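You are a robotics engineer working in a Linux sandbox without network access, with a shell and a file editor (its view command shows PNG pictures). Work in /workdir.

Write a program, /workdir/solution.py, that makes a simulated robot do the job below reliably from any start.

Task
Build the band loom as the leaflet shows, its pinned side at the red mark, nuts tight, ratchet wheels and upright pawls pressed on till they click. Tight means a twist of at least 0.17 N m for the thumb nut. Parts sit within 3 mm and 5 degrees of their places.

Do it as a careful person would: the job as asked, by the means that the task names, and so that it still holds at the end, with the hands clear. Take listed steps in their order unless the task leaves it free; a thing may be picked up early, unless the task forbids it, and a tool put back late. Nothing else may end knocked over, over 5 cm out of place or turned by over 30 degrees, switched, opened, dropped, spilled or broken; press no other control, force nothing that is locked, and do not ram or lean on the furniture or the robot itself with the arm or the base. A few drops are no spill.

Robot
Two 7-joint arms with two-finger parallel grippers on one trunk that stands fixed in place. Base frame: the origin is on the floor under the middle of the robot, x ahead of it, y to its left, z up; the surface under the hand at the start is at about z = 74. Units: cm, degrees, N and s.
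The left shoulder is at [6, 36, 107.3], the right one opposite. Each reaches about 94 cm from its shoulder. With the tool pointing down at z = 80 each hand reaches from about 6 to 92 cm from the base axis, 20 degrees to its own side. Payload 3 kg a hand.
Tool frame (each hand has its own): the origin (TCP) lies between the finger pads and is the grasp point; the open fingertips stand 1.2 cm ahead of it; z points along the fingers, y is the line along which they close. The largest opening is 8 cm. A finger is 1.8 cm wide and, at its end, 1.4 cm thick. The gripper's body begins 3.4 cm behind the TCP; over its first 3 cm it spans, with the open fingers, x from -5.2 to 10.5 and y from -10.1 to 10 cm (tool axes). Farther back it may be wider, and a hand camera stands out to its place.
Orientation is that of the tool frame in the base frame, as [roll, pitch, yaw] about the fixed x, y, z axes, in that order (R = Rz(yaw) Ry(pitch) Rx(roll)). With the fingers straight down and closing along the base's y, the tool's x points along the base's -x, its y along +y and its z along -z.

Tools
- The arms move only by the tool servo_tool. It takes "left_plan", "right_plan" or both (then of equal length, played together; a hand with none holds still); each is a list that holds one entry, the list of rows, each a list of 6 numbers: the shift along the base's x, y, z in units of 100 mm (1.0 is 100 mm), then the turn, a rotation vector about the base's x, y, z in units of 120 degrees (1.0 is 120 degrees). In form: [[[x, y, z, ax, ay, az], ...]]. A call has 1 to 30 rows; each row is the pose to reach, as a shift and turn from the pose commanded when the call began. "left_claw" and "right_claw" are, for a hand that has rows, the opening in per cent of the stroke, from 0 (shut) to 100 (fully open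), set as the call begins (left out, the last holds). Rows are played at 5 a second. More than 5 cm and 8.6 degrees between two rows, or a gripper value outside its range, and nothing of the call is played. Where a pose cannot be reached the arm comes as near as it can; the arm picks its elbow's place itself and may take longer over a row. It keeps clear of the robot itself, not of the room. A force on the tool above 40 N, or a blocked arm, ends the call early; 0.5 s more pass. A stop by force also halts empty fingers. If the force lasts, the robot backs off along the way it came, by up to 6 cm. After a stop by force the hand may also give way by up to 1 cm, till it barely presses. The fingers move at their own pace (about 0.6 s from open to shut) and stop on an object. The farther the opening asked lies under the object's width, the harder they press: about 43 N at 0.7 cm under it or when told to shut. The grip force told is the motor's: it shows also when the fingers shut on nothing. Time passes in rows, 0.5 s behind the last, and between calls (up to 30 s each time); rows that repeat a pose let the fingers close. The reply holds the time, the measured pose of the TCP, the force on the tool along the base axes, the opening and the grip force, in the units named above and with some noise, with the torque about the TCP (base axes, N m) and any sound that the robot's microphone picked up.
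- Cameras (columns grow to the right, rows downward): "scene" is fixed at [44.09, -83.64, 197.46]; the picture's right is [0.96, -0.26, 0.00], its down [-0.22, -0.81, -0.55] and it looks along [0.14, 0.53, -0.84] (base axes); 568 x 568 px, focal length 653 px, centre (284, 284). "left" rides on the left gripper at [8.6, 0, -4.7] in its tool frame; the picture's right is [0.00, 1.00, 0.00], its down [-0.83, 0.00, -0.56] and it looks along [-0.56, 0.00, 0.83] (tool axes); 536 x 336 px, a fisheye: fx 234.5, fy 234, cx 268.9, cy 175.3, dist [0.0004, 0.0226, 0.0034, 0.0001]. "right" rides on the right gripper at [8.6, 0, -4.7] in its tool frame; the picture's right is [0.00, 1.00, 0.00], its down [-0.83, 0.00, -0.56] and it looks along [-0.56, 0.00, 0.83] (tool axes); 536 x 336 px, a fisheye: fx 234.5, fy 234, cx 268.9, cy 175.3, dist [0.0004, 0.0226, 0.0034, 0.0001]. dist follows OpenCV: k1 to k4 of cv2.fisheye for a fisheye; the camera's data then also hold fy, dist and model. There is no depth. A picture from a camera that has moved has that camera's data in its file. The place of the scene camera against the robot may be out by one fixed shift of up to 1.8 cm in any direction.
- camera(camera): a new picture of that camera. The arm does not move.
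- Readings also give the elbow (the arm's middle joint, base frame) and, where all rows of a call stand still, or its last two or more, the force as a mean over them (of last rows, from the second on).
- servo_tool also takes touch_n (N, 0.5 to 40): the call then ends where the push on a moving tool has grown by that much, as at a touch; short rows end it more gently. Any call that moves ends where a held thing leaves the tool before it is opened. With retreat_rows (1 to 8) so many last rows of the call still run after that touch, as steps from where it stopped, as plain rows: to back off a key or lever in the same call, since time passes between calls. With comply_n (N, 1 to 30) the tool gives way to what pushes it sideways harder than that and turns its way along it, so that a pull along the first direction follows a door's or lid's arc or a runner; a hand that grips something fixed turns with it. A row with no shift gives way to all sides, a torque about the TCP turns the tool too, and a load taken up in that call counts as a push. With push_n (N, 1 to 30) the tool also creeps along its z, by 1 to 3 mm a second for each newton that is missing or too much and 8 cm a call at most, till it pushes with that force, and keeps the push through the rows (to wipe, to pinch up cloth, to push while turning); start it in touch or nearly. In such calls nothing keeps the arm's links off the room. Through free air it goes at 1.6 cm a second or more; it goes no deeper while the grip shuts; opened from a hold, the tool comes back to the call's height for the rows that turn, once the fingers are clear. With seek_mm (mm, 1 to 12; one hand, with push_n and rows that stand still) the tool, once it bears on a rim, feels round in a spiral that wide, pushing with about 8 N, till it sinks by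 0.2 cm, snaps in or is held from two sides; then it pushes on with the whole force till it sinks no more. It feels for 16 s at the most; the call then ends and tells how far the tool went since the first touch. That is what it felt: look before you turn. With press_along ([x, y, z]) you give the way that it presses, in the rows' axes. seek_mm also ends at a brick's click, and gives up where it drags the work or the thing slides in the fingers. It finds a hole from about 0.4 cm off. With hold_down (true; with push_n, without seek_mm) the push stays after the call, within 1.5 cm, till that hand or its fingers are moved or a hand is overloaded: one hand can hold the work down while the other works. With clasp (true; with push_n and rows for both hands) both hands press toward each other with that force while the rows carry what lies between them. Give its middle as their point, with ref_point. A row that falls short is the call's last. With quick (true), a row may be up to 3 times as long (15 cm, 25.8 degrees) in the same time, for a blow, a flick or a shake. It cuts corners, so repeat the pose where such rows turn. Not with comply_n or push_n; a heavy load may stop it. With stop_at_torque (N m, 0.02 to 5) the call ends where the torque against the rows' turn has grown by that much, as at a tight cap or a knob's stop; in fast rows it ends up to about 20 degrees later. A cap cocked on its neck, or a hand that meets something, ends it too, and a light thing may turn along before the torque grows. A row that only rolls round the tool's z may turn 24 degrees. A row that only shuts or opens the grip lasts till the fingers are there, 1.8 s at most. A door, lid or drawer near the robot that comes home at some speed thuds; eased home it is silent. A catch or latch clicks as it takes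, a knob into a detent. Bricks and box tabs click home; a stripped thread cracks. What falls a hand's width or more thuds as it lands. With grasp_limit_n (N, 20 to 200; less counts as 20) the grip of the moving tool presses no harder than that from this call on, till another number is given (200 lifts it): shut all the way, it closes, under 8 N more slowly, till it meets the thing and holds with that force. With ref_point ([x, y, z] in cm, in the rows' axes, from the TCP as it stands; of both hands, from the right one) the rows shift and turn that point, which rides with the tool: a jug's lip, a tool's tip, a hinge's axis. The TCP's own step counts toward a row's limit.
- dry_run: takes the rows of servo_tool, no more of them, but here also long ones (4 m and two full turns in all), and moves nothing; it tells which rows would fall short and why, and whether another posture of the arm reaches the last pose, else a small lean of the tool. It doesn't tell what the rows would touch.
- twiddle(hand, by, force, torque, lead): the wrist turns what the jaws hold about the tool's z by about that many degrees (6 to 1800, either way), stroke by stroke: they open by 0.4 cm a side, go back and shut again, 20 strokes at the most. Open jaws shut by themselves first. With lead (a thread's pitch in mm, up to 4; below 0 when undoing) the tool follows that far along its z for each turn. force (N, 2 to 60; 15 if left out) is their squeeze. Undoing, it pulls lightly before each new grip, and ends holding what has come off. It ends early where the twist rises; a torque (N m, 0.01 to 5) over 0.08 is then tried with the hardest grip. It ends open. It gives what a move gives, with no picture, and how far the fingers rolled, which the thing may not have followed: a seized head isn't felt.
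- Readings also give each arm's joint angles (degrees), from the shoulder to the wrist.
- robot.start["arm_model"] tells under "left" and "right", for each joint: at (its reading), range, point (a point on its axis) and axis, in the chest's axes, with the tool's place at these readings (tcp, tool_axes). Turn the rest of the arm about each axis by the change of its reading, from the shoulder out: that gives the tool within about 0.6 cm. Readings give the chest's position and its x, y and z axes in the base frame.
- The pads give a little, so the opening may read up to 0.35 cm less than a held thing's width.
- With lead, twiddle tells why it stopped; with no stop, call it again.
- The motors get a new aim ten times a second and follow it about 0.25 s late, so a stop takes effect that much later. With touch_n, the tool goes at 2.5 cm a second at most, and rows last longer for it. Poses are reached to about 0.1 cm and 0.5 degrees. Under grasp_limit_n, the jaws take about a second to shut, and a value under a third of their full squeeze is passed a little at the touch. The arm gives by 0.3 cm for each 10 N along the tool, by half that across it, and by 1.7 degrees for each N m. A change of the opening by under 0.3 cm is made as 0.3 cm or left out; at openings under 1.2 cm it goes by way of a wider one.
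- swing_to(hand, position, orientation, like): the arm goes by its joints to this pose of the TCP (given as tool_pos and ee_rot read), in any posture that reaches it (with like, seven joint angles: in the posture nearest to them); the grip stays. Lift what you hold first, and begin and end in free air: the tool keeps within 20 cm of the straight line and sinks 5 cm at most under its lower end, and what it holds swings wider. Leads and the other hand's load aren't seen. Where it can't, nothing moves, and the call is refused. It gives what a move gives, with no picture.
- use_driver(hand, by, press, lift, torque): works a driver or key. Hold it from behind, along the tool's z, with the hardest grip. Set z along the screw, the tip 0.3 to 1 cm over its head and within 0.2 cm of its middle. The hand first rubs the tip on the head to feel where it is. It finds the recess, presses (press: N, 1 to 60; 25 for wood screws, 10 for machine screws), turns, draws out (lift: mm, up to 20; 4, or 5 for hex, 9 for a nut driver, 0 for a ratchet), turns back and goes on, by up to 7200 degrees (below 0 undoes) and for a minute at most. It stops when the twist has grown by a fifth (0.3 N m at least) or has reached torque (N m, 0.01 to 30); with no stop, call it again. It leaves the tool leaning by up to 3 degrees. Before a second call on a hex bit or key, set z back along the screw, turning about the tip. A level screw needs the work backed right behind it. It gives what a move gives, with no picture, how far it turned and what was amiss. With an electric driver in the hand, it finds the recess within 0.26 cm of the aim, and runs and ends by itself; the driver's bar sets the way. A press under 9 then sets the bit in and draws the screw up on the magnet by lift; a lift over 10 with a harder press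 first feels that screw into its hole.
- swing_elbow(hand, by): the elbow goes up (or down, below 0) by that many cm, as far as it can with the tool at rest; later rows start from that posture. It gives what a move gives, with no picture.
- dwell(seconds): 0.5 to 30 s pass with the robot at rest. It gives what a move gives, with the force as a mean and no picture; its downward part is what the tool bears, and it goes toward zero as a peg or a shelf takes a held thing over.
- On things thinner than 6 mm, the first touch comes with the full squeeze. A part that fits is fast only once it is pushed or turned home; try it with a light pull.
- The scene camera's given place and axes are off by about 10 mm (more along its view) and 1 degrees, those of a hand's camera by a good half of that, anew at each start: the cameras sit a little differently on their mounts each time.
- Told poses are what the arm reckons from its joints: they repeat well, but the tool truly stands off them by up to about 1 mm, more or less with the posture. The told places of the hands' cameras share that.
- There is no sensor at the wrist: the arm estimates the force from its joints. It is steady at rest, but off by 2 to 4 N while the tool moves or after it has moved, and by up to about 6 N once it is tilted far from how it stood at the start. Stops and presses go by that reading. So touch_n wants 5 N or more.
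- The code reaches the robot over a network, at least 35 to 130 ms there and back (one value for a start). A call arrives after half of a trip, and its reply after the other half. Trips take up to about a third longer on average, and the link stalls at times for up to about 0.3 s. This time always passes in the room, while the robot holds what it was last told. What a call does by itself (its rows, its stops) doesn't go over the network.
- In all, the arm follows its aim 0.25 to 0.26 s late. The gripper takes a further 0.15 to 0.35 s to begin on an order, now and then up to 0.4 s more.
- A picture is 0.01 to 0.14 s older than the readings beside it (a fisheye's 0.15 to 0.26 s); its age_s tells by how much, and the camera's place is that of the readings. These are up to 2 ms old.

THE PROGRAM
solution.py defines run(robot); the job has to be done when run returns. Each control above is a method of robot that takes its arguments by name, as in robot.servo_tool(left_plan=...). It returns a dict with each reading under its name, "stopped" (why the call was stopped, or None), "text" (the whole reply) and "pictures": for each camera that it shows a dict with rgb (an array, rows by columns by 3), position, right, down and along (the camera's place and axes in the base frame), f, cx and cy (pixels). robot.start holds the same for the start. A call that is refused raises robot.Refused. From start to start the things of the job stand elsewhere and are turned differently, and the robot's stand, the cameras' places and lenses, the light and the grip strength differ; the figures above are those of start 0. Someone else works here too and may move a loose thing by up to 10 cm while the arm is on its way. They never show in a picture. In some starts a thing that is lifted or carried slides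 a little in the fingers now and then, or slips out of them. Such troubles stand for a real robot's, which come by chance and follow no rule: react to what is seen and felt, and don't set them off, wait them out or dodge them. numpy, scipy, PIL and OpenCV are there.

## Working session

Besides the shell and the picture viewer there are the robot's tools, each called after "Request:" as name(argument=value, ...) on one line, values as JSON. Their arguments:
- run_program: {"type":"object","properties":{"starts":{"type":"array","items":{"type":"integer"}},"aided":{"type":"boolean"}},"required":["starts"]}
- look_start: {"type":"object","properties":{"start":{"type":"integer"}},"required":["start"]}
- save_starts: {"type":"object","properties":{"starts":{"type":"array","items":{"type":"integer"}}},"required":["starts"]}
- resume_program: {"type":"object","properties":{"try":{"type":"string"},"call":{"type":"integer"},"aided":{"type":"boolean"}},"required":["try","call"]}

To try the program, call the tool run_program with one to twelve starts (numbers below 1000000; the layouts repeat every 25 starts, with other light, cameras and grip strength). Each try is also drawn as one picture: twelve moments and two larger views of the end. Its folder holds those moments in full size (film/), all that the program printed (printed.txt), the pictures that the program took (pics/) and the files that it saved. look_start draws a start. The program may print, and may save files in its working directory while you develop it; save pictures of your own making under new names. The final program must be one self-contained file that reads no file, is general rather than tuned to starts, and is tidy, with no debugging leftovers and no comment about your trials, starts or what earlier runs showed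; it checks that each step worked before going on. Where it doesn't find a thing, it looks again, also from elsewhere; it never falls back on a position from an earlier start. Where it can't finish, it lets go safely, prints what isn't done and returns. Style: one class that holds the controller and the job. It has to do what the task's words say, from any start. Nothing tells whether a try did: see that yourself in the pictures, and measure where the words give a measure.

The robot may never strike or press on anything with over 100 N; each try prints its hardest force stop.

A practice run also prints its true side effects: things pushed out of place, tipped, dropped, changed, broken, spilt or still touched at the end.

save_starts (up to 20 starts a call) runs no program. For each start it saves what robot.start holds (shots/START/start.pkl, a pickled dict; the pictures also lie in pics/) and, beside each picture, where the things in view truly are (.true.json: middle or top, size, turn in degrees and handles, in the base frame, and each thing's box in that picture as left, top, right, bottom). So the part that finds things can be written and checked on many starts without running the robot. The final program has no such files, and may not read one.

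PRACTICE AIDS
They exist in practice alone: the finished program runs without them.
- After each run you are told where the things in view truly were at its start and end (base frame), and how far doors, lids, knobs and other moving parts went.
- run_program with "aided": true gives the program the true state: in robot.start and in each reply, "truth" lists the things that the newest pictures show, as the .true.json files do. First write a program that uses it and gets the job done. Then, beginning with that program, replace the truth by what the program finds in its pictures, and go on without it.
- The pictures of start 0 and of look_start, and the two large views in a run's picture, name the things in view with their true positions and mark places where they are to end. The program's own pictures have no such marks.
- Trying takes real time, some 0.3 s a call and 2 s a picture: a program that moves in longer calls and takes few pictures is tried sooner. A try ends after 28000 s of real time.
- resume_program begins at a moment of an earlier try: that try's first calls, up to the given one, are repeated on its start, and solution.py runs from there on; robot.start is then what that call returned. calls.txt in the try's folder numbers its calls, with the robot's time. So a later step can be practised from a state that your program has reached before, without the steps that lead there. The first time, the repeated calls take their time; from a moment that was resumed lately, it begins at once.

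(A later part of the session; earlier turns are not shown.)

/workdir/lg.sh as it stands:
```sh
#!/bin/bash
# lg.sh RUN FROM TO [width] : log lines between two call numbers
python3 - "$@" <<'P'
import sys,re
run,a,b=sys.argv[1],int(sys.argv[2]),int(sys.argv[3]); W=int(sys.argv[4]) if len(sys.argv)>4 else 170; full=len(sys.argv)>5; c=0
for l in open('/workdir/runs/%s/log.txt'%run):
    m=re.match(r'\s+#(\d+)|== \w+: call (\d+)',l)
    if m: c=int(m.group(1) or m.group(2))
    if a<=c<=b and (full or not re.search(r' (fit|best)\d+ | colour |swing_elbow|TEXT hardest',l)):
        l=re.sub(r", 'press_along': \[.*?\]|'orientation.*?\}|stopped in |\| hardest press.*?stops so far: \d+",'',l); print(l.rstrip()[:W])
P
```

```bash
cd /workdir && sed -i 's/TEXT hardest/TEXT hardest|TEXT stops/' lg.sh; ./lg.sh 038_start120 535 612 170 full | grep -v "TEXT stops" | head -70; for s in 100 101 103 105 106 107 116 117 118 119 120 121; do echo -n "$s:$(grep -c ' swing_elbow' runs/038_start$s/log.txt) "; done
```

```text
   #535 swing_elbow {'hand': 'left', 'by': 20} stop=- l p[72.04, -3.01, 79.93] F[-0.5, 2.6, 2.5] w3.55
   #536 swing_elbow {'hand': 'left', 'by': 20} stop=- l p[72.04, -3.01, 79.93] F[-0.5, 2.5, 2.7] w3.55
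   #548 swing_elbow {'hand': 'right', 'by': 20} stop=- r p[77.44, -5.43, 98.01] F[-0.4, -1.2, 0.6] w3.63
   #549 swing_elbow {'hand': 'right', 'by': 20} stop=- r p[77.48, -5.48, 98.01] F[-2.4, -1.6, 0.4] w3.63
   #550 swing_elbow {'hand': 'right', 'by': 20} stop=- r p[77.44, -5.42, 97.99] F[-1.1, -1.0, 0.6] w3.63
   #551 swing_elbow {'hand': 'right', 'by': 20} stop=- r p[77.44, -5.42, 98.0] F[-1.1, -1.1, 0.6] w3.63
   #555 swing_elbow {'hand': 'right', 'by': 20} stop=- r p[74.88, -1.88, 85.01] F[0.7, -1.5, 2.6] w3.63
   #556 swing_elbow {'hand': 'right', 'by': 20} stop=- r p[74.89, -1.9, 85.01] F[0.7, -1.5, 2.6] w3.63
   #557 swing_elbow {'hand': 'right', 'by': 20} stop=- r p[74.89, -1.9, 85.0] F[0.7, -1.5, 2.5] w3.63
   #558 swing_elbow {'hand': 'right', 'by': 20} stop=- r p[74.89, -1.9, 85.01] F[0.7, -1.5, 2.6] w3.63
   #564 fallen nut share 0.85 from [72.2, -2.33, 75.54] rpy [-139.2, 29.2, 152.6] to [72.22, -3.06, 74.04] rpy [-0.0, -0.0, 141.7]
   #564 colour nut 0.90 n732
   pick nut left at [72.2, -3.1, 75.5] z[0.0, 0.0, -1.0] w2.4 cost 2.0 -> [64.6, 18.6, 86.5]
   #565 swing_elbow {'hand': 'right', 'by': 20} stop=- r p[69.78, -2.43, 87.99] F[-0.8, 2.1, 1.8] w3.63
   #569 swing_elbow {'hand': 'left', 'by': 20} stop=- l p[72.22, -3.05, 84.99] F[0.4, 1.2, 1.4] w3.55
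   #570 swing_elbow {'hand': 'left', 'by': 20} stop=- l p[72.22, -3.05, 84.99] F[0.4, 1.2, 1.1] w3.55
   #571 swing_elbow {'hand': 'left', 'by': 20} stop=- l p[72.22, -3.04, 84.99] F[0.6, 1.2, 1.1] w3.55
   #572 swing_elbow {'hand': 'left', 'by': 20} stop=- l p[72.22, -3.05, 84.99] F[0.5, 1.3, 1.1] w3.55
   #573 swing_elbow {'hand': 'left', 'by': 20} stop=- l p[72.22, -3.05, 84.99] F[0.4, 1.2, 1.3] w3.55
   #574 swing_elbow {'hand': 'left', 'by': 20} stop=- l p[72.22, -3.04, 84.99] F[0.4, 1.4, 1.2] w3.55
   #575 swing_elbow {'hand': 'left', 'by': 20} stop=- l p[72.22, -3.05, 84.99] F[0.4, 1.2, 1.1] w3.55
   #576 swing_elbow {'hand': 'left', 'by': 20} stop=- l p[72.22, -3.05, 84.99] F[0.5, 1.0, 1.2] w3.55
   #579 best113 of 1 (nut) share 0.43 n31 step [-0.16, -0.12, -0.02, 0.01, -0.0, 0.13]
   FIND PART nut [72.22, -3.06, 74.04] rpy [-0.0, -0.0, 141.7]
   #580 swing_elbow {'hand': 'left', 'by': 20} stop=- l p[72.25, -3.09, 79.97] F[1.0, 2.3, 1.2] w3.55
   #581 swing_elbow {'hand': 'left', 'by': 20} stop=- l p[72.24, -3.09, 79.97] F[1.0, 2.3, 1.5] w3.55
   #582 swing_elbow {'hand': 'left', 'by': 20} stop=- l p[72.24, -3.09, 79.97] F[1.3, 2.4, 1.7] w3.55
   #583 swing_elbow {'hand': 'left', 'by': 20} stop=- l p[72.24, -3.09, 79.97] F[1.1, 2.4, 1.5] w3.55
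   #595 swing_elbow {'hand': 'right', 'by': 20} stop=- r p[77.69, -5.58, 98.0] F[0.6, 2.9, 2.3] w3.63
   #596 swing_elbow {'hand': 'right', 'by': 20} stop=- r p[77.69, -5.58, 98.0] F[0.6, 2.9, 2.3] w3.63
   #597 swing_elbow {'hand': 'right', 'by': 20} stop=- r p[77.69, -5.58, 98.0] F[0.6, 2.9, 2.2] w3.63
   #598 swing_elbow {'hand': 'right', 'by': 20} stop=- r p[77.69, -5.58, 98.0] F[0.6, 2.9, 2.2] w3.63
   #602 swing_elbow {'hand': 'right', 'by': 20} stop=- r p[74.66, -1.62, 85.08] F[0.9, -1.5, 0.1] w3.63
   #603 swing_elbow {'hand': 'right', 'by': 20} stop=- r p[74.64, -1.6, 85.04] F[1.0, -1.5, 0.1] w3.63
   #604 swing_elbow {'hand': 'right', 'by': 20} stop=- r p[74.64, -1.6, 85.05] F[1.0, -1.6, 0.1] w3.63
   #605 swing_elbow {'hand': 'right', 'by': 20} stop=- r p[74.64, -1.6, 85.05] F[1.0, -1.5, 0.1] w3.63
   #611 fallen nut share 0.85 from [72.56, -2.15, 75.29] rpy [120.1, -28.6, -35.6] to [72.22, -3.07, 74.04] rpy [-0.0, -0.0, 62.6]
   #611 colour nut 0.90 n732
   pick nut left at [72.2, -3.1, 75.5] z[0.0, -0.0, -1.0] w2.4 cost 4.9 -> [64.6, 18.6, 86.5]
   #612 swing_elbow {'hand': 'right', 'by': 20} stop=- r p[69.5, -2.3, 89.06] F[0.3, -0.1, 1.5] w3.63
100:30 101:53 103:33 105:24 106:36 107:47 116:37 117:32 118:78 119:43 120:278 121:27 
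```

```bash
cd /workdir && wc -l src/* && cat src/h_builder.py | sed -n 1,420p
```

```text
    87 src/a_geometry.py
   254 src/b_shapes.py
    52 src/c_camera.py
   164 src/d_fit.py
   247 src/e_find.py
    70 src/f_arms.py
   419 src/g_plan.py
   725 src/h_builder.py
  2018 total

# ---------------------------------------------------------------- the job

# Pairs of lookouts for the two hands: x, y, yaw and lean.
LOOKOUTS = (((57, 50, 0, 0), (57, -22, 0, 0)), ((57, 14, 0, 0), (57, -60, 0, 0)),
            ((72, 8, -180, -18), (74, -52, 180, -18)), ((74, 44, -180, -18), (72, -18, 180, -18)))
PARKING = {"left": pointing_down((48, 47, 105)), "right": pointing_down((48, -47, 105))}
PARKED_POSTURE = [-6, -18, -6, 140, -3, 58, -10]
# Where a hand swings between pointing down and pointing ahead, over the table, and the joint angles for both.
DOWN = {"left": pointing_down((72, 30, 105)), "right": pointing_down((72, -30, 105))}
AHEAD = {"left": pointing_down((74, 14, 104), 180, -90), "right": pointing_down((74, -14, 104), 180, -90)}
DOWN_POSTURE, AHEAD_POSTURE = [3, 21, 2, 93, -1, 66, 6], [51, 23, -31, 115, -149, 45, -11]
WHOLE_TABLE = (48, 99, -76, 70)
# How far off a part in the fingers may be and how far to search, in the tool's axes: as taken, and after it has slid.
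SNUG, SNUG_ROUGH = (0.08, 0.03, 0.05, 0.1, 0.2, 0.2), (0.08, 0.02, 0.05, 0.01, 0.2, 0.1)
SLID, SLID_ROUGH = (0.3, 0.03, 0.3, 0.2, 3, 0.3), (0.25, 0.02, 0.25, 0.01, 2, 0.1)
# The same for a pawl, which is held by its round end, and for a part that the other hand holds.
TWISTED, TWISTED_ROUGH = (0.3, 0.1, 0.3, 0.2, 3, 4), (0.25, 0.05, 0.25, 0.01, 2, 2)
OFFERED, OFFERED_ROUGH = (0.3, 0.3, 0.3, 1, 2, 1), (0.2, 0.2, 0.2, 0.3, 1, 0.3)
# The turns from which a wheel's teeth are sought.
PHASES = (0, 7.5, -7.5)
# The angle of one stroke on a nut, and the twists (N m) to try for in turn, since weak fingers slip on a tight nut.
STROKE, TWISTS = 280, (0.27, 0.27, 0.27, 0.25, 0.25, 0.23, 0.23, 0.21, 0.21)
# How far past the touch a hand aims, in turn, to press a part home. The arms give like springs: about 20 to 32 N.
PUSHES = (1.2, 1.7, 2.1)


class LoomBuilder:
    """Finds the parts, slides the base to the table's edge and seats the parts in the leaflet's order."""

    def __init__(self, robot):
        self.robot, self.readings = robot, robot.start
        self.aim = {hand: self.tool(hand) for hand in HANDS}
        self.told = {hand: inverse(self.tool(hand)) @ self.camera_pose(robot.start["pictures"][hand]) for hand in HANDS}
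        self.mount = {hand: Record(pose=self.told[hand]) for hand in HANDS}
        self.load = dict.fromkeys(HANDS)
        self.things, self.base, self.table, self.clicked = [], None, None, False

    # ------------------------------------------------------------ arms and cameras

    def tool(self, hand):
        pose = shift(*self.readings[hand + "_tool_pos"])
        pose[:3, :3] = Rotation.from_euler("xyz", self.readings[hand + "_ee_rot"], degrees=True).as_matrix()
        return pose

    def width(self, hand):
        return self.readings[hand + "_width"]

    @staticmethod
    def claws(width, *hands):
        return {hand + "_claw": 12.5 * min(width, OPEN) for hand in hands}

    def hand_points(self, hand):
        return carry(self.tool(hand), hand_shape(round(self.width(hand), 1)).skin)

    @staticmethod
    def camera_pose(picture):
        pose = shift(*picture["position"])
        pose[:3, :3] = Rotation.from_matrix(np.array([picture[k] for k in ("right", "down", "along")]).T).as_matrix()
        return pose

    def note(self, readings):
        """Takes in a reply: held parts go with their hands."""
        self.readings = readings
        self.clicked |= "snap" in readings["text"] or "click" in readings["text"]
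        for hand, load in self.load.items():
            if load:
                load.part.pose = self.tool(hand) @ load.held

    def play(self, paths, rest=0, **options):
        """Leads hands through poses, and tells whether they came to the end unhindered."""
        count = max(map(len, paths.values())) + rest
        paths = {hand: path + path[-1:] * (count - len(path)) for hand, path in paths.items()}
        done = 0
        while done < count:
            rows = {hand: np.array([gap(self.aim[hand], pose) for pose in path[done:done + 30]]) for hand, path in paths.items()}
            wide = np.flatnonzero(np.max([np.linalg.norm(r[:, 3:], axis=1) for r in rows.values()], axis=0) > 165)
            size = wide[0] if len(wide) else min(30, count - done)
            plans = {hand + "_plan": [(r[:size] / (10, 10, 10, 120, 120, 120)).tolist()] for hand, r in rows.items()}
            self.note(self.robot.servo_tool(**plans, **options))
            done += size
            stopped = self.readings["stopped"]
            for hand, path in paths.items():
                if not stopped and "push_n" not in options:
                    self.aim[hand] = path[done - 1]
                elif "touch_n" in options and "on the row's line" in stopped:
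                    way = unit(gap(self.aim[hand], path[done - 1])[:3])
                    self.aim[hand] = moved(self.aim[hand], way * (gap(self.aim[hand], self.tool(hand))[:3] @ way))
                else:
                    self.aim[hand] = self.tool(hand)
            self.check_loads()
            if stopped:
                return False
        return True

    def check_loads(self):
        for hand, load in self.load.items():
            if load and ("(%s hand): the held thing left" % hand in (self.readings["stopped"] or "") or self.width(hand) < load.width - 0.35):
                self.lose(hand)

    def lose(self, hand):
        """Notes that a part has slipped from the fingers. That is felt late, so it is sought a little back along its way."""
        load, self.load[hand] = self.load[hand], None
        part, back = load.part, (load.origin - load.part.pose)[:2, 3]
        x, y = part.pose[:2, 3] + unit(back) * min(6.0, np.linalg.norm(back) / 2)
        part.pose, part.lost = lying(x, y, heading(part.pose), TABLE + REST[part.kind]), True
        raise RuntimeError("the %s slipped from the fingers" % part.kind)

    def go(self, hand, goal, pace=3.0, rest=0, **options):
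        return self.play({hand: stretch_of(hand, self.aim[hand], goal, pace)}, rest, **options)

    def set_fingers(self, width, *hands):
        self.play({hand: [self.aim[hand]] for hand in hands}, **self.claws(width, *hands))

    def raise_elbow(self, hand, slack=0.22):
        """Brings back an elbow that has drifted aside, as it does while the wrist rolls far. Slack is the slope left to its axis."""
        for _ in range(0 if points_ahead(self.aim[hand]) else 4):
            if abs(np.sin(np.radians(self.readings[hand + "_joint angles"][1:3])).prod()) > slack:
                self.note(self.robot.swing_elbow(hand=hand, by=20))

    def travel(self, hand, goal, width=None):
        """Takes a hand over the things to a pose."""
        self.raise_elbow(hand)
        load = self.load[hand] and self.load[hand].part
        path = route(hand, self.aim[hand], goal, width or self.width(hand), self.things, load)
        if not self.play({hand: path}, rest=2, **(self.claws(width, hand) if width else {})):
            raise RuntimeError("the %s hand was stopped on its way: %s" % (hand, self.readings["stopped"]))
        if (np.abs(gap(self.tool(hand), goal)) > (2,) * 3 + (10,) * 3).any():
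            self.aim[hand] = self.tool(hand)
            raise RuntimeError("the %s hand fell short" % hand)

    def park(self, hand):
        if np.linalg.norm(gap(self.aim[hand], PARKING[hand])) > 5:
            self.travel(hand, PARKING[hand])

    def swing(self, hand, goal, posture):
        """Goes by the joints to a pose with the fingers pointing ahead or down."""
        angles = [180, -90, 0] if goal[0, 2] > 0.5 else [180, 0, 180]
        self.note(self.robot.swing_to(hand=hand, position=goal[:3, 3].tolist(), orientation=angles, like=posture))
        self.aim[hand] = self.tool(hand)
        self.check_loads()

    def line_up(self, hand, goal, way):
        """Brings the held part exactly to a pose. It always arrives along the same way, since the joints stick a little."""
        load, aim = self.load[hand], goal
        for _ in range(4):
            tool = aim @ inverse(load.held)
            self.play({hand: stretch_of(hand, self.aim[hand], moved(tool, -0.8 * way), 2.0) + [moved(tool, -0.4 * way), tool]}, rest=2)
            miss = gap(load.part.pose, goal)
            ends = miss[:3] + np.cross(np.radians(miss[3:]), (load.part.shape.skin * (1, 1, 0)) @ goal[:3, :3].T)
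            if np.linalg.norm(np.cross(ends, way), axis=1).max() < 0.05 and np.linalg.norm(miss[3:]) < 0.5 and abs(miss[:3] @ way) < 0.15:
                break
            aim = moved(aim, 0.8 * miss)

    def look(self, hand):
        """A view from a hand's camera. A picture is older than its pose, so it waits till the arm has stopped creeping."""
        for _ in range(3):
            before = self.tool(hand)
            self.note(self.robot.dwell(seconds=0.5))
            if (np.abs(gap(before, self.tool(hand))) < (0.08,) * 3 + (0.15,) * 3).all():
                break
        picture = self.robot.camera(camera=hand)["pictures"][hand]
        shades = [Record(shape=finger_shade(round(self.width(hand), 1)), pose=self.tool(hand)),
                  Record(shape=hand_shape(round(self.width(OTHER[hand]), 1)), pose=self.tool(OTHER[hand]))]
        return Record(rgb=picture["rgb"], image=picture["rgb"].astype(np.float32), dist=np.array(picture["dist"]),
                      focus=np.array([picture["f"], picture["fy"]]), centre=np.array([picture["cx"], picture["cy"]]),
                      tool=self.camera_pose(picture) @ inverse(self.told[hand]), mount=self.mount[hand], shades=shades)

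    # ------------------------------------------------------------ knowing where things are

    def group(self, thing):
        """The things that move together with one, the carrier first."""
        carrier = thing.rack or thing
        return [carrier] + [other for other in self.things if other.rack is carrier]

    def look_round(self):
        """Views of the whole table from above."""
        views = []
        self.play({hand: stretch_of(hand, self.aim[hand], within_reach(hand, moved(self.aim[hand], (105 - self.aim[hand][2, 3]) * UP)))
                   for hand in HANDS})
        for spots in LOOKOUTS:
            goals = {hand: pointing_down((x, y, 105), yaw, lean) for hand, (x, y, yaw, lean) in zip(HANDS, spots)}
            self.play({hand: stretch_of(hand, self.aim[hand], goals[hand]) for hand in HANDS}, rest=2)
            views += [self.look(hand) for hand in HANDS]
        return views

    def find(self, views, kind):
        """Adds the likeliest new thing of a kind, with what stands in it, and gives that group."""
        first = new_thing(kind, lying(0, 0, 0))
        group = [first] + [new_thing(inside, first.pose @ offset, first) for inside, offset in RACKED.get(kind, ())]
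        put_at(group, likeliest(views, self.things, group, WHOLE_TABLE)[1])
        self.things += group
        return group

    def survey(self):
        """Finds the table and all things on it, and how the hands' cameras truly sit."""
        views, mounts = self.look_round(), list(self.mount.values())
        for mount in mounts:
            mount.table = table_colour([view for view in views if view.mount is mount])
        large = [self.find(views, kind) for kind in ("base", "panel rack", "board rack", "cradle")]
        for mount in mounts:
            fit([view for view in views if view.mount is mount], self.things, large[:1], FLAT, (0.3, 0.3, 0.01, 0.01, 0.01, 0.7), [mount])
        for group in large[1:]:
            fit(views, self.things, [group], FLAT, ROUGH)
        fit(views, self.things, large, FLAT, None, mounts)
        for kind in ["rail", "wheel", "pawl"] * 2 + ["nut"] * 4:
            fit(views, self.things, [self.find(views, kind)], FLAT, ROUGH)
        fit(views, self.things, [[thing] for thing in self.things], FLAT, None, mounts)
        pinned, plain = large[1][1:]
        if pins_seen(views, self.things, plain) > pins_seen(views, self.things, pinned):
            pinned.pose, plain.pose = plain.pose, pinned.pose
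        self.base, self.table = large[0][0], table_plan(views, self.things)

    def refit(self, views, thing):
        """Corrects the place of a thing at rest, and tells whether it is about where it was thought to be."""
        members = self.group(thing)
        before = shift(*members[0].pose[:3, 3])
        group, phases = [Record(shape=NO_SHAPE, pose=before)] + members, PHASES if members[0].kind == "wheel" else (0,)
        found = best_fit(views, self.things, group, [before @ turn(z=phase) for phase in phases], FLAT, ROUGH)
        if found.share > 0.5 and thing.rack and thing.rack.kind == "board rack":
            best_fit(views, self.things, [thing], [thing.pose @ turn(y=lean) for lean in (0, 2, -2)], LEANING, LEANING_ROUGH)
        if found.share > 0.5 and colour_share(views, self.things, thing)[0] > (0.1 if members[0] is self.base else 0.3):
            return True
        put_at(group, before)
        return False

    def refit_loom(self, views):
        """Corrects the place of the loom by its base and side panels, since the other parts have play."""
        firm = [thing for thing in self.group(self.base) if thing.kind in ("base", "pinned", "plain")]
        others = [Record(pose=self.base.pose)] + [thing for thing in self.group(self.base) if thing.kind not in ("base", "pinned", "plain")]
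        found = fit(views, self.things, [firm], (0.3, 0.3, 0.04, 0.04, 0.04, 0.7), (0.25, 0.25, 0.01, 0.01, 0.01, 0.6))[0]
        put_at(others, self.base.pose)
        if found.share < 0.4:
            raise RuntimeError("the loom is not where it was")

    def view_of(self, hand, point, side, height):
        """A view of a point from a height. The side is the camera's bearing, from the robot's side toward the hand's own."""
        tool = pointing_down((*point[:2], height), bearing(hand, point) + (side if hand == "right" else -side))
        self.travel(hand, clear_above(hand, tool @ shift(x=0.25 * (height - TABLE)), self.width(hand), self.things))
        return self.look(hand)

    def find_again(self, hand, thing, moved_away=True):
        """Looks for the base, a rack or what stands in them: round its old place from three sides, then all over the table."""
        group, views = self.group(thing), []
        others = [other for other in self.things if all(other is not member for member in group)]
        (x, y), reach = group[0].pose[:2, 3], 13 + np.linalg.norm(group[0].shape.high[:2])
        self.park(OTHER[hand])
        for side in (0, 60, -60, None):
            if side is None:
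                views, box = self.look_round(), WHOLE_TABLE
            else:
                views, box = views + [self.view_of(hand, (x, y), side, 99)], (x - reach, x + reach, y - reach, y + reach)
            if not moved_away and self.refit(views, thing):
                return
            put_at(group, likeliest(views, others, group, box)[1])
            if self.refit(views, thing):
                return
        if thing.kind not in WIDTH:
            raise RuntimeError("the %s cannot be found" % thing.kind)
        self.find_part(thing)

    def find_part(self, part):
        """Looks for a part that may lie anyhow: round its place, then all over the table, and closely where it shows."""
        others, (x, y) = [thing for thing in self.things if thing is not part], part.pose[:2, 3]
        reach, part.rack, part.lost = 14 + np.linalg.norm(part.shape.high[:2]), None, True
        for box in ((x - reach, x + reach, y - reach, y + reach), WHOLE_TABLE):
            hand = nearer_hand(part.pose[:3, 3])
            self.park(OTHER[hand])
            views = self.look_round() if box is WHOLE_TABLE else [self.view_of(hand, (x, y), side, 98) for side in (-90, 10, 130)]
            part.pose = likeliest_pose(views, others, part, box, self.table)
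            centre = carry(part.pose, part.shape.centre)
            hand = nearer_hand(centre)
            self.park(OTHER[hand])
            views += [self.view_of(hand, centre, side, centre[2] + 10) for side in (180, 70, -40)]
            size = 4 + np.linalg.norm(part.shape.high - part.shape.low) / 2
            box = centre[0] - size, centre[0] + size, centre[1] - size, centre[1] + size
            part.pose = likeliest_pose(views, others, part, box, self.table)
            if fit_fallen(views, self.things, part) > 0.45 and colour_share(views, self.things, part)[0] > 0.35:
                part.lost, part.astray = False, True
                return
        raise RuntimeError("the %s cannot be found" % part.kind)

    def tooth_phase(self, views, wheel):
        """The pose of a wheel, turned about its axis so that its teeth match the views."""
        pose = wheel.pose
        best_fit(views, self.things, [wheel], [pose @ turn(z=phase) for phase in PHASES], (0.08, 0.08, 0.05, 0.1, 0.1, 3), (0.06, 0.06, 0.05, 0.01, 0.01, 2))
        return pose @ turn(z=heading(inverse(pose) @ wheel.pose))

    def refit_load(self, hand, views):
        """Corrects where the held part sits in the fingers, and notes if it has slid or tilted in them."""
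        load, tool = self.load[hand], self.tool(hand)
        group = [Record(shape=NO_SHAPE, pose=tool), load.part]
        if load.part.kind == "wheel":
            put_at(group[1:], self.tooth_phase(views, load.part))
        share, pose = fit(views, self.things, [group], SNUG, SNUG_ROUGH)[0].share, group[0].pose
        twists, spread = ((0, 8, -8), (TWISTED, TWISTED_ROUGH)) if load.part.kind == "pawl" else ((0,), (SLID, SLID_ROUGH))
        slides = [shift(x, 0, z) @ turn(0, tilt, twist)
                  for (x, z), tilt, twist in product(((0, 0), (0, 0.7), (0, -0.7), (0.7, 0), (-0.7, 0)), (0, 6, -6, 12, -12), twists)]
        for _ in range(3):
            found = best_fit(views, self.things, group, [pose @ slide for slide in slides[:1 if share > 0.75 else None]], *spread)
            if found.share < share + 0.08:
                break
            share, pose = found.share, group[0].pose
        put_at(group, pose)
        load.held = inverse(tool) @ load.part.pose
        load.slid |= (np.abs(gap(tool, pose)) > (0.45,) * 3 + (3,) * 3).any()

    # ------------------------------------------------------------ taking and leaving

    def grasp(self, part, take):
        """Shuts a hand on a part. Tells whether it has it. From right above it, a rail's ends and the length of a
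        thin part are hard to see, so these are first viewed from aside."""
        hand, opening, views = take.hand, min(take.width + GAPE, OPEN), []
        over = part.pose @ take.hold @ shift(z=-HOVER)
        if part.rack is None and part.kind in ("rail", "board", "heddle", "pinned", "plain"):
            sideways = np.copysign(55, np.mean(SPIN_RANGE[hand]) - arm_of(hand, over).spin)
            aside = over @ shift(x=9) if part.kind == "rail" else moved(over, np.array([0, 0, 2, 0, 0, sideways]))
            self.travel(hand, clear_above(hand, aside, opening, self.things), opening)
            views.append(self.look(hand))
        if forearm_room(hand, part.pose @ take.hold, cloud(self.things)) < 2.9:
            self.travel(hand, within_reach(hand, moved(over, 5 * UP)), opening)
            self.raise_elbow(hand, 0.04)
        self.travel(hand, over, opening)
        return self.refit(views + [self.look(hand)], part) and self.close_on(part, take)

    def close_on(self, part, take):
        """From just before a part, goes on with the fingers as wide as there is room, and shuts them. Tells whether it has it."""
        hand, tool = take.hand, part.pose @ take.hold
        points = np.vstack([cloud(self.things), self.hand_points(OTHER[hand])])
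        opening = max((min(take.width + gape, OPEN) for gape in (2.6, 1.8, GAPE, TIGHT_GAPE)),
                      key=lambda width: min(room(hand_shape(round(width, 1)), tool @ shift(z=-back), points) for back in (0, 1.5, 3)))
        self.go(hand, tool @ shift(z=-HOVER + 0.5), rest=1, **self.claws(opening, hand))
        if self.go(hand, tool, 0.5, touch_n=9) or np.linalg.norm(gap(self.tool(hand), tool)[:3]) < 0.3:
            self.set_fingers(0, hand)
            if -0.4 < self.width(hand) - take.width < 0.25:
                return True
            self.set_fingers(opening, hand)
        self.go(hand, tool @ shift(z=-HOVER))
        return False

    def load_up(self, part, plan, origin):
        """Notes that a hand has a part. The fingers have squared it up, except in the plane of their pads."""
        hand = plan.take.hand
        off = gap(inverse(plan.take.hold), inverse(self.tool(hand)) @ part.pose) * (1, 0, 1, 0, 1, 0)
        self.load[hand] = Record(part=part, held=moved(inverse(plan.leave.hold), off), width=self.width(hand), origin=origin, slid=False)
        part.rack, part.misses = None, []

    def pick(self, part, plan):
        """Takes a part and lifts it out of what it stands in. Tells whether that worked; if not, it looks for the part anew."""
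        hand = plan.take.hand
        self.park(OTHER[hand])
        part.misses.append((hand, part.pose @ plan.take.hold))
        if not self.grasp(part, plan.take):
            if part.rack:
                self.find_again(hand, part)
            else:
                self.find_part(part)
            return False
        self.load_up(part, plan, part.pose)
        self.go(hand, moved(self.aim[hand], 2.5 * UP), 0.8)
        return True

    def take_over(self, part, plan):
        """One hand offers the part that it holds, and the other takes it."""
        hand, giver, opening = plan.take.hand, OTHER[plan.take.hand], min(plan.take.width + GAPE, OPEN)
        self.travel(giver, plan.first.goal @ inverse(self.load[giver].held))
        self.refit_load(giver, [self.look(giver)])
        tool = part.pose @ plan.take.hold
        if room(hand_shape(round(opening, 1)), tool, self.hand_points(giver)) < 0.1:
            raise RuntimeError("the %s has slid in the fingers" % part.kind)
        self.travel(hand, tool @ shift(z=-STANDOFF), opening)
        self.go(hand, tool @ shift(z=-HOVER), 2.0, rest=2)
        fit([self.look(hand)], self.things, [[Record(shape=NO_SHAPE, pose=self.tool(giver)), part]], OFFERED, OFFERED_ROUGH)
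        self.load[giver].held = inverse(self.tool(giver)) @ part.pose
        if not self.close_on(part, plan.take):
            self.go(hand, tool @ shift(z=-STANDOFF))
            raise RuntimeError("the %s could not be taken over" % part.kind)
        self.load_up(part, plan, self.load[giver].origin)
        self.let_go(giver, STANDOFF)
        self.park(giver)

    def let_go(self, hand, back=HOVER):
        """Opens the fingers a little and draws them off the part."""
        self.load[hand] = None
        self.set_fingers(self.width(hand) + GAPE + 0.1, hand)
        self.go(hand, self.aim[hand] @ shift(z=-back), 1.5, rest=2)

    def set_down(self, hand, goal):
        """Stands the held part on the table."""
        load = self.load[hand]
        self.travel(hand, moved(goal, 2 * UP) @ inverse(load.held))
        self.refit_load(hand, [self.look(hand)])
        self.go(hand, moved(goal, 1.5 * UP) @ inverse(load.held))
        self.go(hand, moved(goal, -0.2 * UP) @ inverse(load.held), 0.25, touch_n=6)
        self.let_go(hand)
        load.part.pose, load.part.astray = goal, False

    def drag(self, part):
        """With shut fingers on its top, draws a part away from what leaves no room to take it."""
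        plan = plan_drag(part, self.things, self.table)
        if plan is None:
            raise RuntimeError("the %s is out of reach" % part.kind)
        hand, tool, way = plan
        self.park(OTHER[hand])
        self.travel(hand, moved(tool, 2 * UP), 0.01)
        self.go(hand, moved(tool, -0.6 * UP), 0.25, touch_n=6)
        self.go(hand, moved(self.aim[hand], way), 0.5, push_n=6, press_along=[0, 0, -1])
        self.go(hand, moved(self.aim[hand], 5 * UP), 1.5, **self.claws(OPEN, hand))
        self.find_part(part)

    def fetch(self, parts, goals, hands=HANDS):
        """Takes one of some parts, first of all one that has gone astray, in a grip that serves at one of some goals.
        Gives the hand and that goal."""
        for _ in range(8):
            near = np.array([self.base.pose[0, 3] + 8, self.base.pose[1, 3] / 2])
            plans = [(plan_carry(part, goals, self.things, free_places(part, self.things, self.table, near), hands), part) for part in parts]
            plan, part = min(plans, key=lambda pair: (pair[0] is None, not pair[1].astray, pair[0] and pair[0].cost))
            if plan is None:
                self.drag(part)
            elif self.pick(part, plan.first or plan):
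```

```bash
cd /workdir && cat src/h_builder.py | sed -n 420,730p
```

```text
            elif self.pick(part, plan.first or plan):
                if plan.first:
                    self.take_over(part, plan)
                if any(plan.goal is goal for goal in goals):
                    return plan.take.hand, plan.goal
                self.set_down(plan.take.hand, plan.goal)
        raise RuntimeError("no %s could be taken" % parts[0].kind)

    # ------------------------------------------------------------ the building site

    def slide_base(self, path):
        """Draws the base along the first part of a path, with each hand on a stud."""
        leg, grips_ = plan_slide(path, [thing for thing in self.things if thing is not self.base])
        if not leg:
            raise RuntimeError("the base cannot be drawn to the table's edge")
        for hand in HANDS:
            self.park(hand)
        for hand in HANDS:
            self.travel(hand, self.base.pose @ grips_[hand] @ shift(z=-HOVER), 2.5)
        if not self.refit([self.look(hand) for hand in HANDS], self.base):
            return self.find_again("right", self.base)
        self.play({hand: stretch_of(hand, self.aim[hand], self.base.pose @ grips_[hand], 0.8) for hand in HANDS}, touch_n=9)
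        self.set_fingers(0, *HANDS)
        leg = slide_of(self.base.pose, leg[1]) + leg[2:]
        self.play({hand: [pose @ grips_[hand] for pose in leg] for hand in HANDS}, rest=1)
        self.base.pose = min(leg, key=lambda pose: sum(np.abs(gap(pose @ grips_[hand], self.tool(hand))).sum() for hand in HANDS))
        self.set_fingers(2.5, *HANDS)
        self.play({hand: stretch_of(hand, self.aim[hand], self.aim[hand] @ shift(z=-HOVER), 1.5) for hand in HANDS}, rest=2)
        if not self.refit([self.look(hand) for hand in HANDS], self.base):
            self.find_again("right", self.base)

    def prepare_site(self):
        """Brings the base to the table's edge, red mark to the front, where both hands can work all round it."""
        for _ in range(12):
            path = plan_site(self.base, self.things, self.table)
            if (np.abs(gap(self.base.pose, path[-1])) < (0.6, 2.5, 9, 9, 9, 2)).all():
                return
            loose = [thing for thing in self.things if thing.kind in WIDTH and thing.rack is None]
            in_way = [thing for thing in loose if min(footprint_room(self.base, pose, cloud([thing])) for pose in path) < 2.9]
            if not in_way:
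                self.slide_base(path)
                continue
            thing, ghosts = in_way[0], [new_thing("base", pose) for pose in path[::-3]]
            places = free_places(thing, self.things + ghosts, self.table, (68, 70) if thing.kind == "rail" else thing.pose[:2, 3], 4.5)
            self.set_down(*self.fetch([thing], list(islice(places, 10))))
        raise RuntimeError("the base does not come to the table's edge")

    # ------------------------------------------------------------ seating parts

    def hover(self, hand, seat):
        """Brings the held part before its seat."""
        load = self.load[hand]
        goal = self.base.pose @ seat @ shift(z=ENTRY[load.part.kind] + 1.0) @ inverse(load.held)
        if np.linalg.norm(gap(self.aim[hand], goal)[:3]) > 3:
            self.travel(hand, goal)

    def sight(self, hand, seat):
        """Brings the held part before its seat and measures where both are. From there a rail hides its studs,
        so with a rail the loom is measured from high over its middle."""
        load = self.load[hand]
        if load.part.kind == "rail":
            self.travel(hand, within_reach(hand, self.base.pose @ shift(z=20) @ inverse(load.held)))
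        else:
            self.hover(hand, seat)
        views = [self.look(hand)]
        self.refit_load(hand, views)
        self.refit_loom(views)
        if load.part.kind == "rail":
            self.hover(hand, seat)
            self.refit_load(hand, [self.look(hand)])

    def insert(self, hand, seat):
        """Leads the held part into its seat, feeling round for it if need be. A part that clicks stops a little short."""
        load = self.load[hand]
        part, entry = load.part, ENTRY[load.part.kind]

        def home():
            return (inverse(self.base.pose @ seat) @ part.pose)[2, 3] < (0.5 if part.kind in CLICKING else 0.3)

        for spiral in (3, 4, 6):
            self.sight(hand, seat)
            goal = self.base.pose @ seat
            way, others = -goal[:3, 2], cloud([thing for thing in self.things if thing is not part])
            grip = Record(width=load.width, gape=TIGHT_GAPE)
            if load.slid and (part.kind == "rail" or hold_cost(hand, part, goal, inverse(load.held), others, grip, True) == np.inf):
                raise RuntimeError("the %s has slid in the fingers" % part.kind)
            self.line_up(hand, goal @ shift(z=entry + 0.4), way)
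            start, self.clicked = self.aim[hand], False
            self.go(hand, moved(start, way * (entry + 0.55)), 0.25, touch_n=7)
            if not home():
                self.play({hand: [self.aim[hand]] * 3}, seek_mm=spiral, push_n=8 + 4 * (part.kind in CLICKING), press_along=way.tolist())
            if home() or self.clicked and part.kind in CLICKING:
                return
            self.go(hand, moved(start, -0.6 * way), 0.5, rest=2)
        raise RuntimeError("the %s did not go home" % part.kind)

    def loose(self, kind):
        return [thing for thing in self.things if thing.kind == kind and thing.rack is not self.base]

    def leave_seated(self, hand, seat, back=HOVER):
        """Lets go of a part that is in its seat, and gives the part."""
        part = self.load[hand].part
        part.rack, part.pose, part.astray = self.base, self.base.pose @ seat, False
        self.let_go(hand, back)
        return part

    def sits(self, views, part):
        """Whether a seated part is seen in its seat."""
        seat = inverse(self.base.pose) @ part.pose
        self.refit_loom(views)
        found = fit(views, self.things, [[part]], (0.15, 0.15, 0.15, 2, 2, 3), (0.1, 0.1, 0.1, 0.5, 0.5, 2))[0]
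        off, part.pose = gap(np.eye(4), inverse(self.base.pose @ seat) @ part.pose), self.base.pose @ seat
        return found.share > 0.4 and (np.abs(off[:5]) < (0.6, 0.6, 0.6, 5, 5)).all()

    def confirm(self, hand, part):
        """Looks again from two sides at a part that was not seen in its seat. If it isn't there, it is lost."""
        self.park(OTHER[hand])
        if not any(self.sits([self.view_of(hand, part.pose[:3, 3], side, 94)], part) for side in (0, 90)):
            part.rack, part.lost = None, True
            raise RuntimeError("the %s is not in its seat" % part.kind)
        if part.kind in CLICKING and not self.clicked:
            raise RuntimeError("the %s has not clicked" % part.kind)

    def set_in(self, kind, seat):
        hand, _ = self.fetch(self.loose(kind), [self.base.pose @ seat])
        self.insert(hand, seat)
        part = self.leave_seated(hand, seat)
        if not self.sits([self.look(hand)], part):
            self.confirm(hand, part)

    # ------------------------------------------------------------ nuts

    def take_nut(self, seat):
        """Shuts the nearer hand on the nut that is on a stud. Gives the hand and the nut."""
        centre = (self.base.pose @ seat)[:3, 3]
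        nut = min((thing for thing in self.things if thing.kind == "nut"), key=lambda thing: np.linalg.norm(thing.pose[:3, 3] - centre))
        hand = nearer_hand(centre)
        self.park(OTHER[hand])
        hold = inverse(nut.pose) @ over_nut(hand, nut, SPIN_RANGE[hand][1] - 20)
        if not self.grasp(nut, Record(hand=hand, hold=hold, width=WIDTH["nut"])):
            raise RuntimeError("a nut could not be taken to turn it")
        return hand, nut

    def nut_height(self, nut):
        return (inverse(self.base.pose) @ nut.pose)[2, 3] - RAIL_TOP

    def roll_over(self, hand, nut, spin, **options):
        """Rolls the hand over a nut till its last joint stands at an angle."""
        first = arm_of(hand, self.aim[hand]).spin
        rolls = np.linspace(first, spin, int(abs(spin - first) / 23) + 2)
        return self.play({hand: [over_nut(hand, nut, roll) for roll in rolls]}, **options)

    def wind_back(self, hand, nut, spin):
        """Opens the fingers and rolls them round a nut."""
        self.set_fingers(WIDTH["nut"] + GAPE, hand)
        if not self.roll_over(hand, nut, spin, rest=1):
            raise RuntimeError("the hand cannot turn round a nut")

    def turn_nut(self, hand, nut, angle):
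        """Turns a nut clockwise in one stroke. Tells whether no twist stopped that."""
        high = SPIN_RANGE[hand][1] - 20
        if arm_of(hand, self.aim[hand]).spin < high - 10:
            self.wind_back(hand, nut, high)
        if self.width(hand) > WIDTH["nut"] + 0.3:
            self.set_fingers(0, hand)
        if abs(self.width(hand) - WIDTH["nut"]) > 0.3:
            raise RuntimeError("the fingers missed a nut")
        free = self.roll_over(hand, nut, high - angle, stop_at_torque=0.3)
        nut.pose = nut.pose @ shift(z=-min(self.nut_height(nut), PITCH * (high - arm_of(hand, self.tool(hand)).spin) / 360))
        return free

    def run_down(self, kind, seat):
        """Runs a nut nearly down. Tightened alone, it would lever up the rail's other end."""
        hand, nut = self.take_nut(seat)
        for _ in range(16):
            angle = (self.nut_height(nut) - SNUG_NUT) / PITCH * 360
            if angle < 60:
                return self.let_go(hand)
            self.turn_nut(hand, nut, min(angle, STROKE))
        raise RuntimeError("a nut does not run down")

    def tighten(self, kind, seat):
        """Turns a nut on till the wrist, turning slowly, feels the twist asked for."""
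        hand, nut = self.take_nut(seat)
        for twist in TWISTS:
            if self.nut_height(nut) < 0.01:
                self.wind_back(hand, nut, np.mean(SPIN_RANGE[hand]))
                self.note(self.robot.twiddle(hand=hand, by=45, force=50, torque=twist))
                self.aim[hand] = self.tool(hand)
                if "torque asked" in (self.readings["stopped"] or ""):
                    return self.let_go(hand)
            if not (self.turn_nut(hand, nut, STROKE) and self.turn_nut(hand, nut, STROKE)):
                nut.pose = nut.pose @ shift(z=-self.nut_height(nut))
        raise RuntimeError("a nut does not come tight")

    # ------------------------------------------------------------ wheels and pawls

    def push(self, hand, seat, depths):
        """Pushes toward a seat, each time harder, till a click is heard."""
        start, way = self.aim[hand], -(self.base.pose @ seat)[:3, 2]
        for depth in depths:
            if self.clicked or not self.play({hand: [moved(start, way * depth * share) for share in (0.4, 0.8, 1, 1, 1, 0.5, 0.1)]}):
                return

    def push_with_tips(self, hand, seat, part):
        """Presses a part home with the shut fingertips, since a weak grip slides before it clicks."""
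        before = self.aim[hand]
        face = carry(part.pose, UP * part.shape.high[2])
        touching = moved(before, face - carry(before, 1.2 * UP))
        self.set_fingers(0, hand)
        self.go(hand, moved(touching, 1.2 * part.pose[:3, 2]), 1.0, rest=1)
        self.go(hand, moved(touching, -0.3 * part.pose[:3, 2]), 0.25, touch_n=6)
        self.push(hand, seat, PUSHES)
        self.go(hand, moved(touching, 3.0 * part.pose[:3, 2]), 1.0, rest=2)

    def press_on(self, kind, seat):
        """One hand presses a part on from the front, while the other holds the loom by the rail behind it."""
        rail = max((thing for thing in self.things if thing.kind == "rail"), key=lambda thing: thing.pose[0, 3])
        backing = plan_backing(rail, self.base.pose @ seat, self.things)
        hand, _ = self.fetch(self.loose(kind), [self.base.pose @ seat], [OTHER[holder] for holder in backing])
        holder = OTHER[hand]
        self.travel(hand, DOWN[hand])
        self.swing(hand, AHEAD[hand], AHEAD_POSTURE)
        self.hover(hand, seat)
        if not self.grasp(rail, backing[holder]):
            raise RuntimeError("the loom could not be held")
        self.insert(hand, seat)
        self.push(hand, seat, PUSHES[:2])
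        part = self.leave_seated(hand, seat, 3.0)
        if not self.clicked:
            self.push_with_tips(hand, seat, part)
        self.let_go(holder)
        sits = self.sits([self.look(side) for side in HANDS], part)
        self.clear_hands()
        if not sits or not self.clicked:
            self.confirm(hand, part)

    # ------------------------------------------------------------ the whole job

    def put_away(self, hand):
        """Leaves the held part on a free place of the table. Where it may not stand firm, it counts as lost."""
        part, hold = self.load[hand].part, inverse(self.load[hand].held)
        places = list(islice(free_places(part, self.things, self.table, self.base.pose[:2, 3] + (10, 0), 3.5), 200))
        rest = plan_rest(hand, part, hold, self.width(hand), self.things, places)
        self.set_down(hand, rest)
        part.lost = part.kind == "heddle" or rest[2, 2] < 0.9999

    def clear_hands(self):
        """Empties the hands and takes them out of the way, from wherever they are."""
        for hand in sorted(HANDS, key=lambda side: not points_ahead(self.aim[side])):
            if points_ahead(self.aim[hand]):
                self.go(hand, self.aim[hand] @ shift(z=-2.5), 0.5)
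            elif not self.load[hand] and self.aim[hand][2, 3] < 95:
                self.let_go(hand)
                self.go(hand, within_reach(hand, moved(self.aim[hand], max(0.0, 96 - self.aim[hand][2, 3]) * UP)))
        for hand in sorted(HANDS, key=lambda side: (points_ahead(self.aim[side]), bool(self.load[side]))):
            if points_ahead(self.aim[hand]):
                self.travel(hand, AHEAD[hand])
                self.swing(hand, DOWN[hand], DOWN_POSTURE)
            if self.load[hand]:
                self.put_away(hand)
            self.park(hand)
            if np.abs(self.readings[hand + "_joint angles"][:5:2]).max() > 88:
                self.succeeds(self.swing, hand, PARKING[hand], PARKED_POSTURE)

    def recover(self):
        """After a mishap: clears the hands, looks for what is lost and looks at the loom."""
        self.clear_hands()
        for part in self.things:
            if part.lost:
                self.find_part(part)
        self.find_again("right", self.base, moved_away=False)

    def succeeds(self, action, *arguments):
        try:
            action(*arguments)
        except (RuntimeError, self.robot.Refused) as mishap:
            print("Mishap: %s." % mishap)
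            return False
        return True

    def attempt(self, *task):
        """Does one task, trying again after mishaps. Tells whether it is done."""
        return self.succeeds(*task) or any(self.succeeds(self.recover) and self.succeeds(*task) for _ in range(5))

    def assemble(self, action, kind, seat):
        """Does one of the leaflet's steps. If an earlier attempt has left a part in the seat, that is only checked."""
        work = {"set in": self.set_in, "run down": self.run_down, "tighten": self.tighten, "press on": self.press_on}[action]
        seated = [thing for thing in self.group(self.base) if thing.kind == kind and np.allclose(thing.pose, self.base.pose @ seat, atol=0.01)]
        if seated and action in ("set in", "press on"):
            self.confirm(nearer_hand(seated[0].pose[:3, 3]), seated[0])
        else:
            work(kind, seat)

    def build(self):
        left = list(STEPS)
        if self.succeeds(self.survey) and self.attempt(self.prepare_site):
            while left and self.attempt(self.assemble, *left[0]):
                left.pop(0)
        if not self.succeeds(self.clear_hands):
            self.succeeds(self.clear_hands)
        print("Not done: %s." % ", ".join("%s %s" % step[:2] for step in left) if left else "The loom is built.")


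def run(robot):
    LoomBuilder(robot).build()
```

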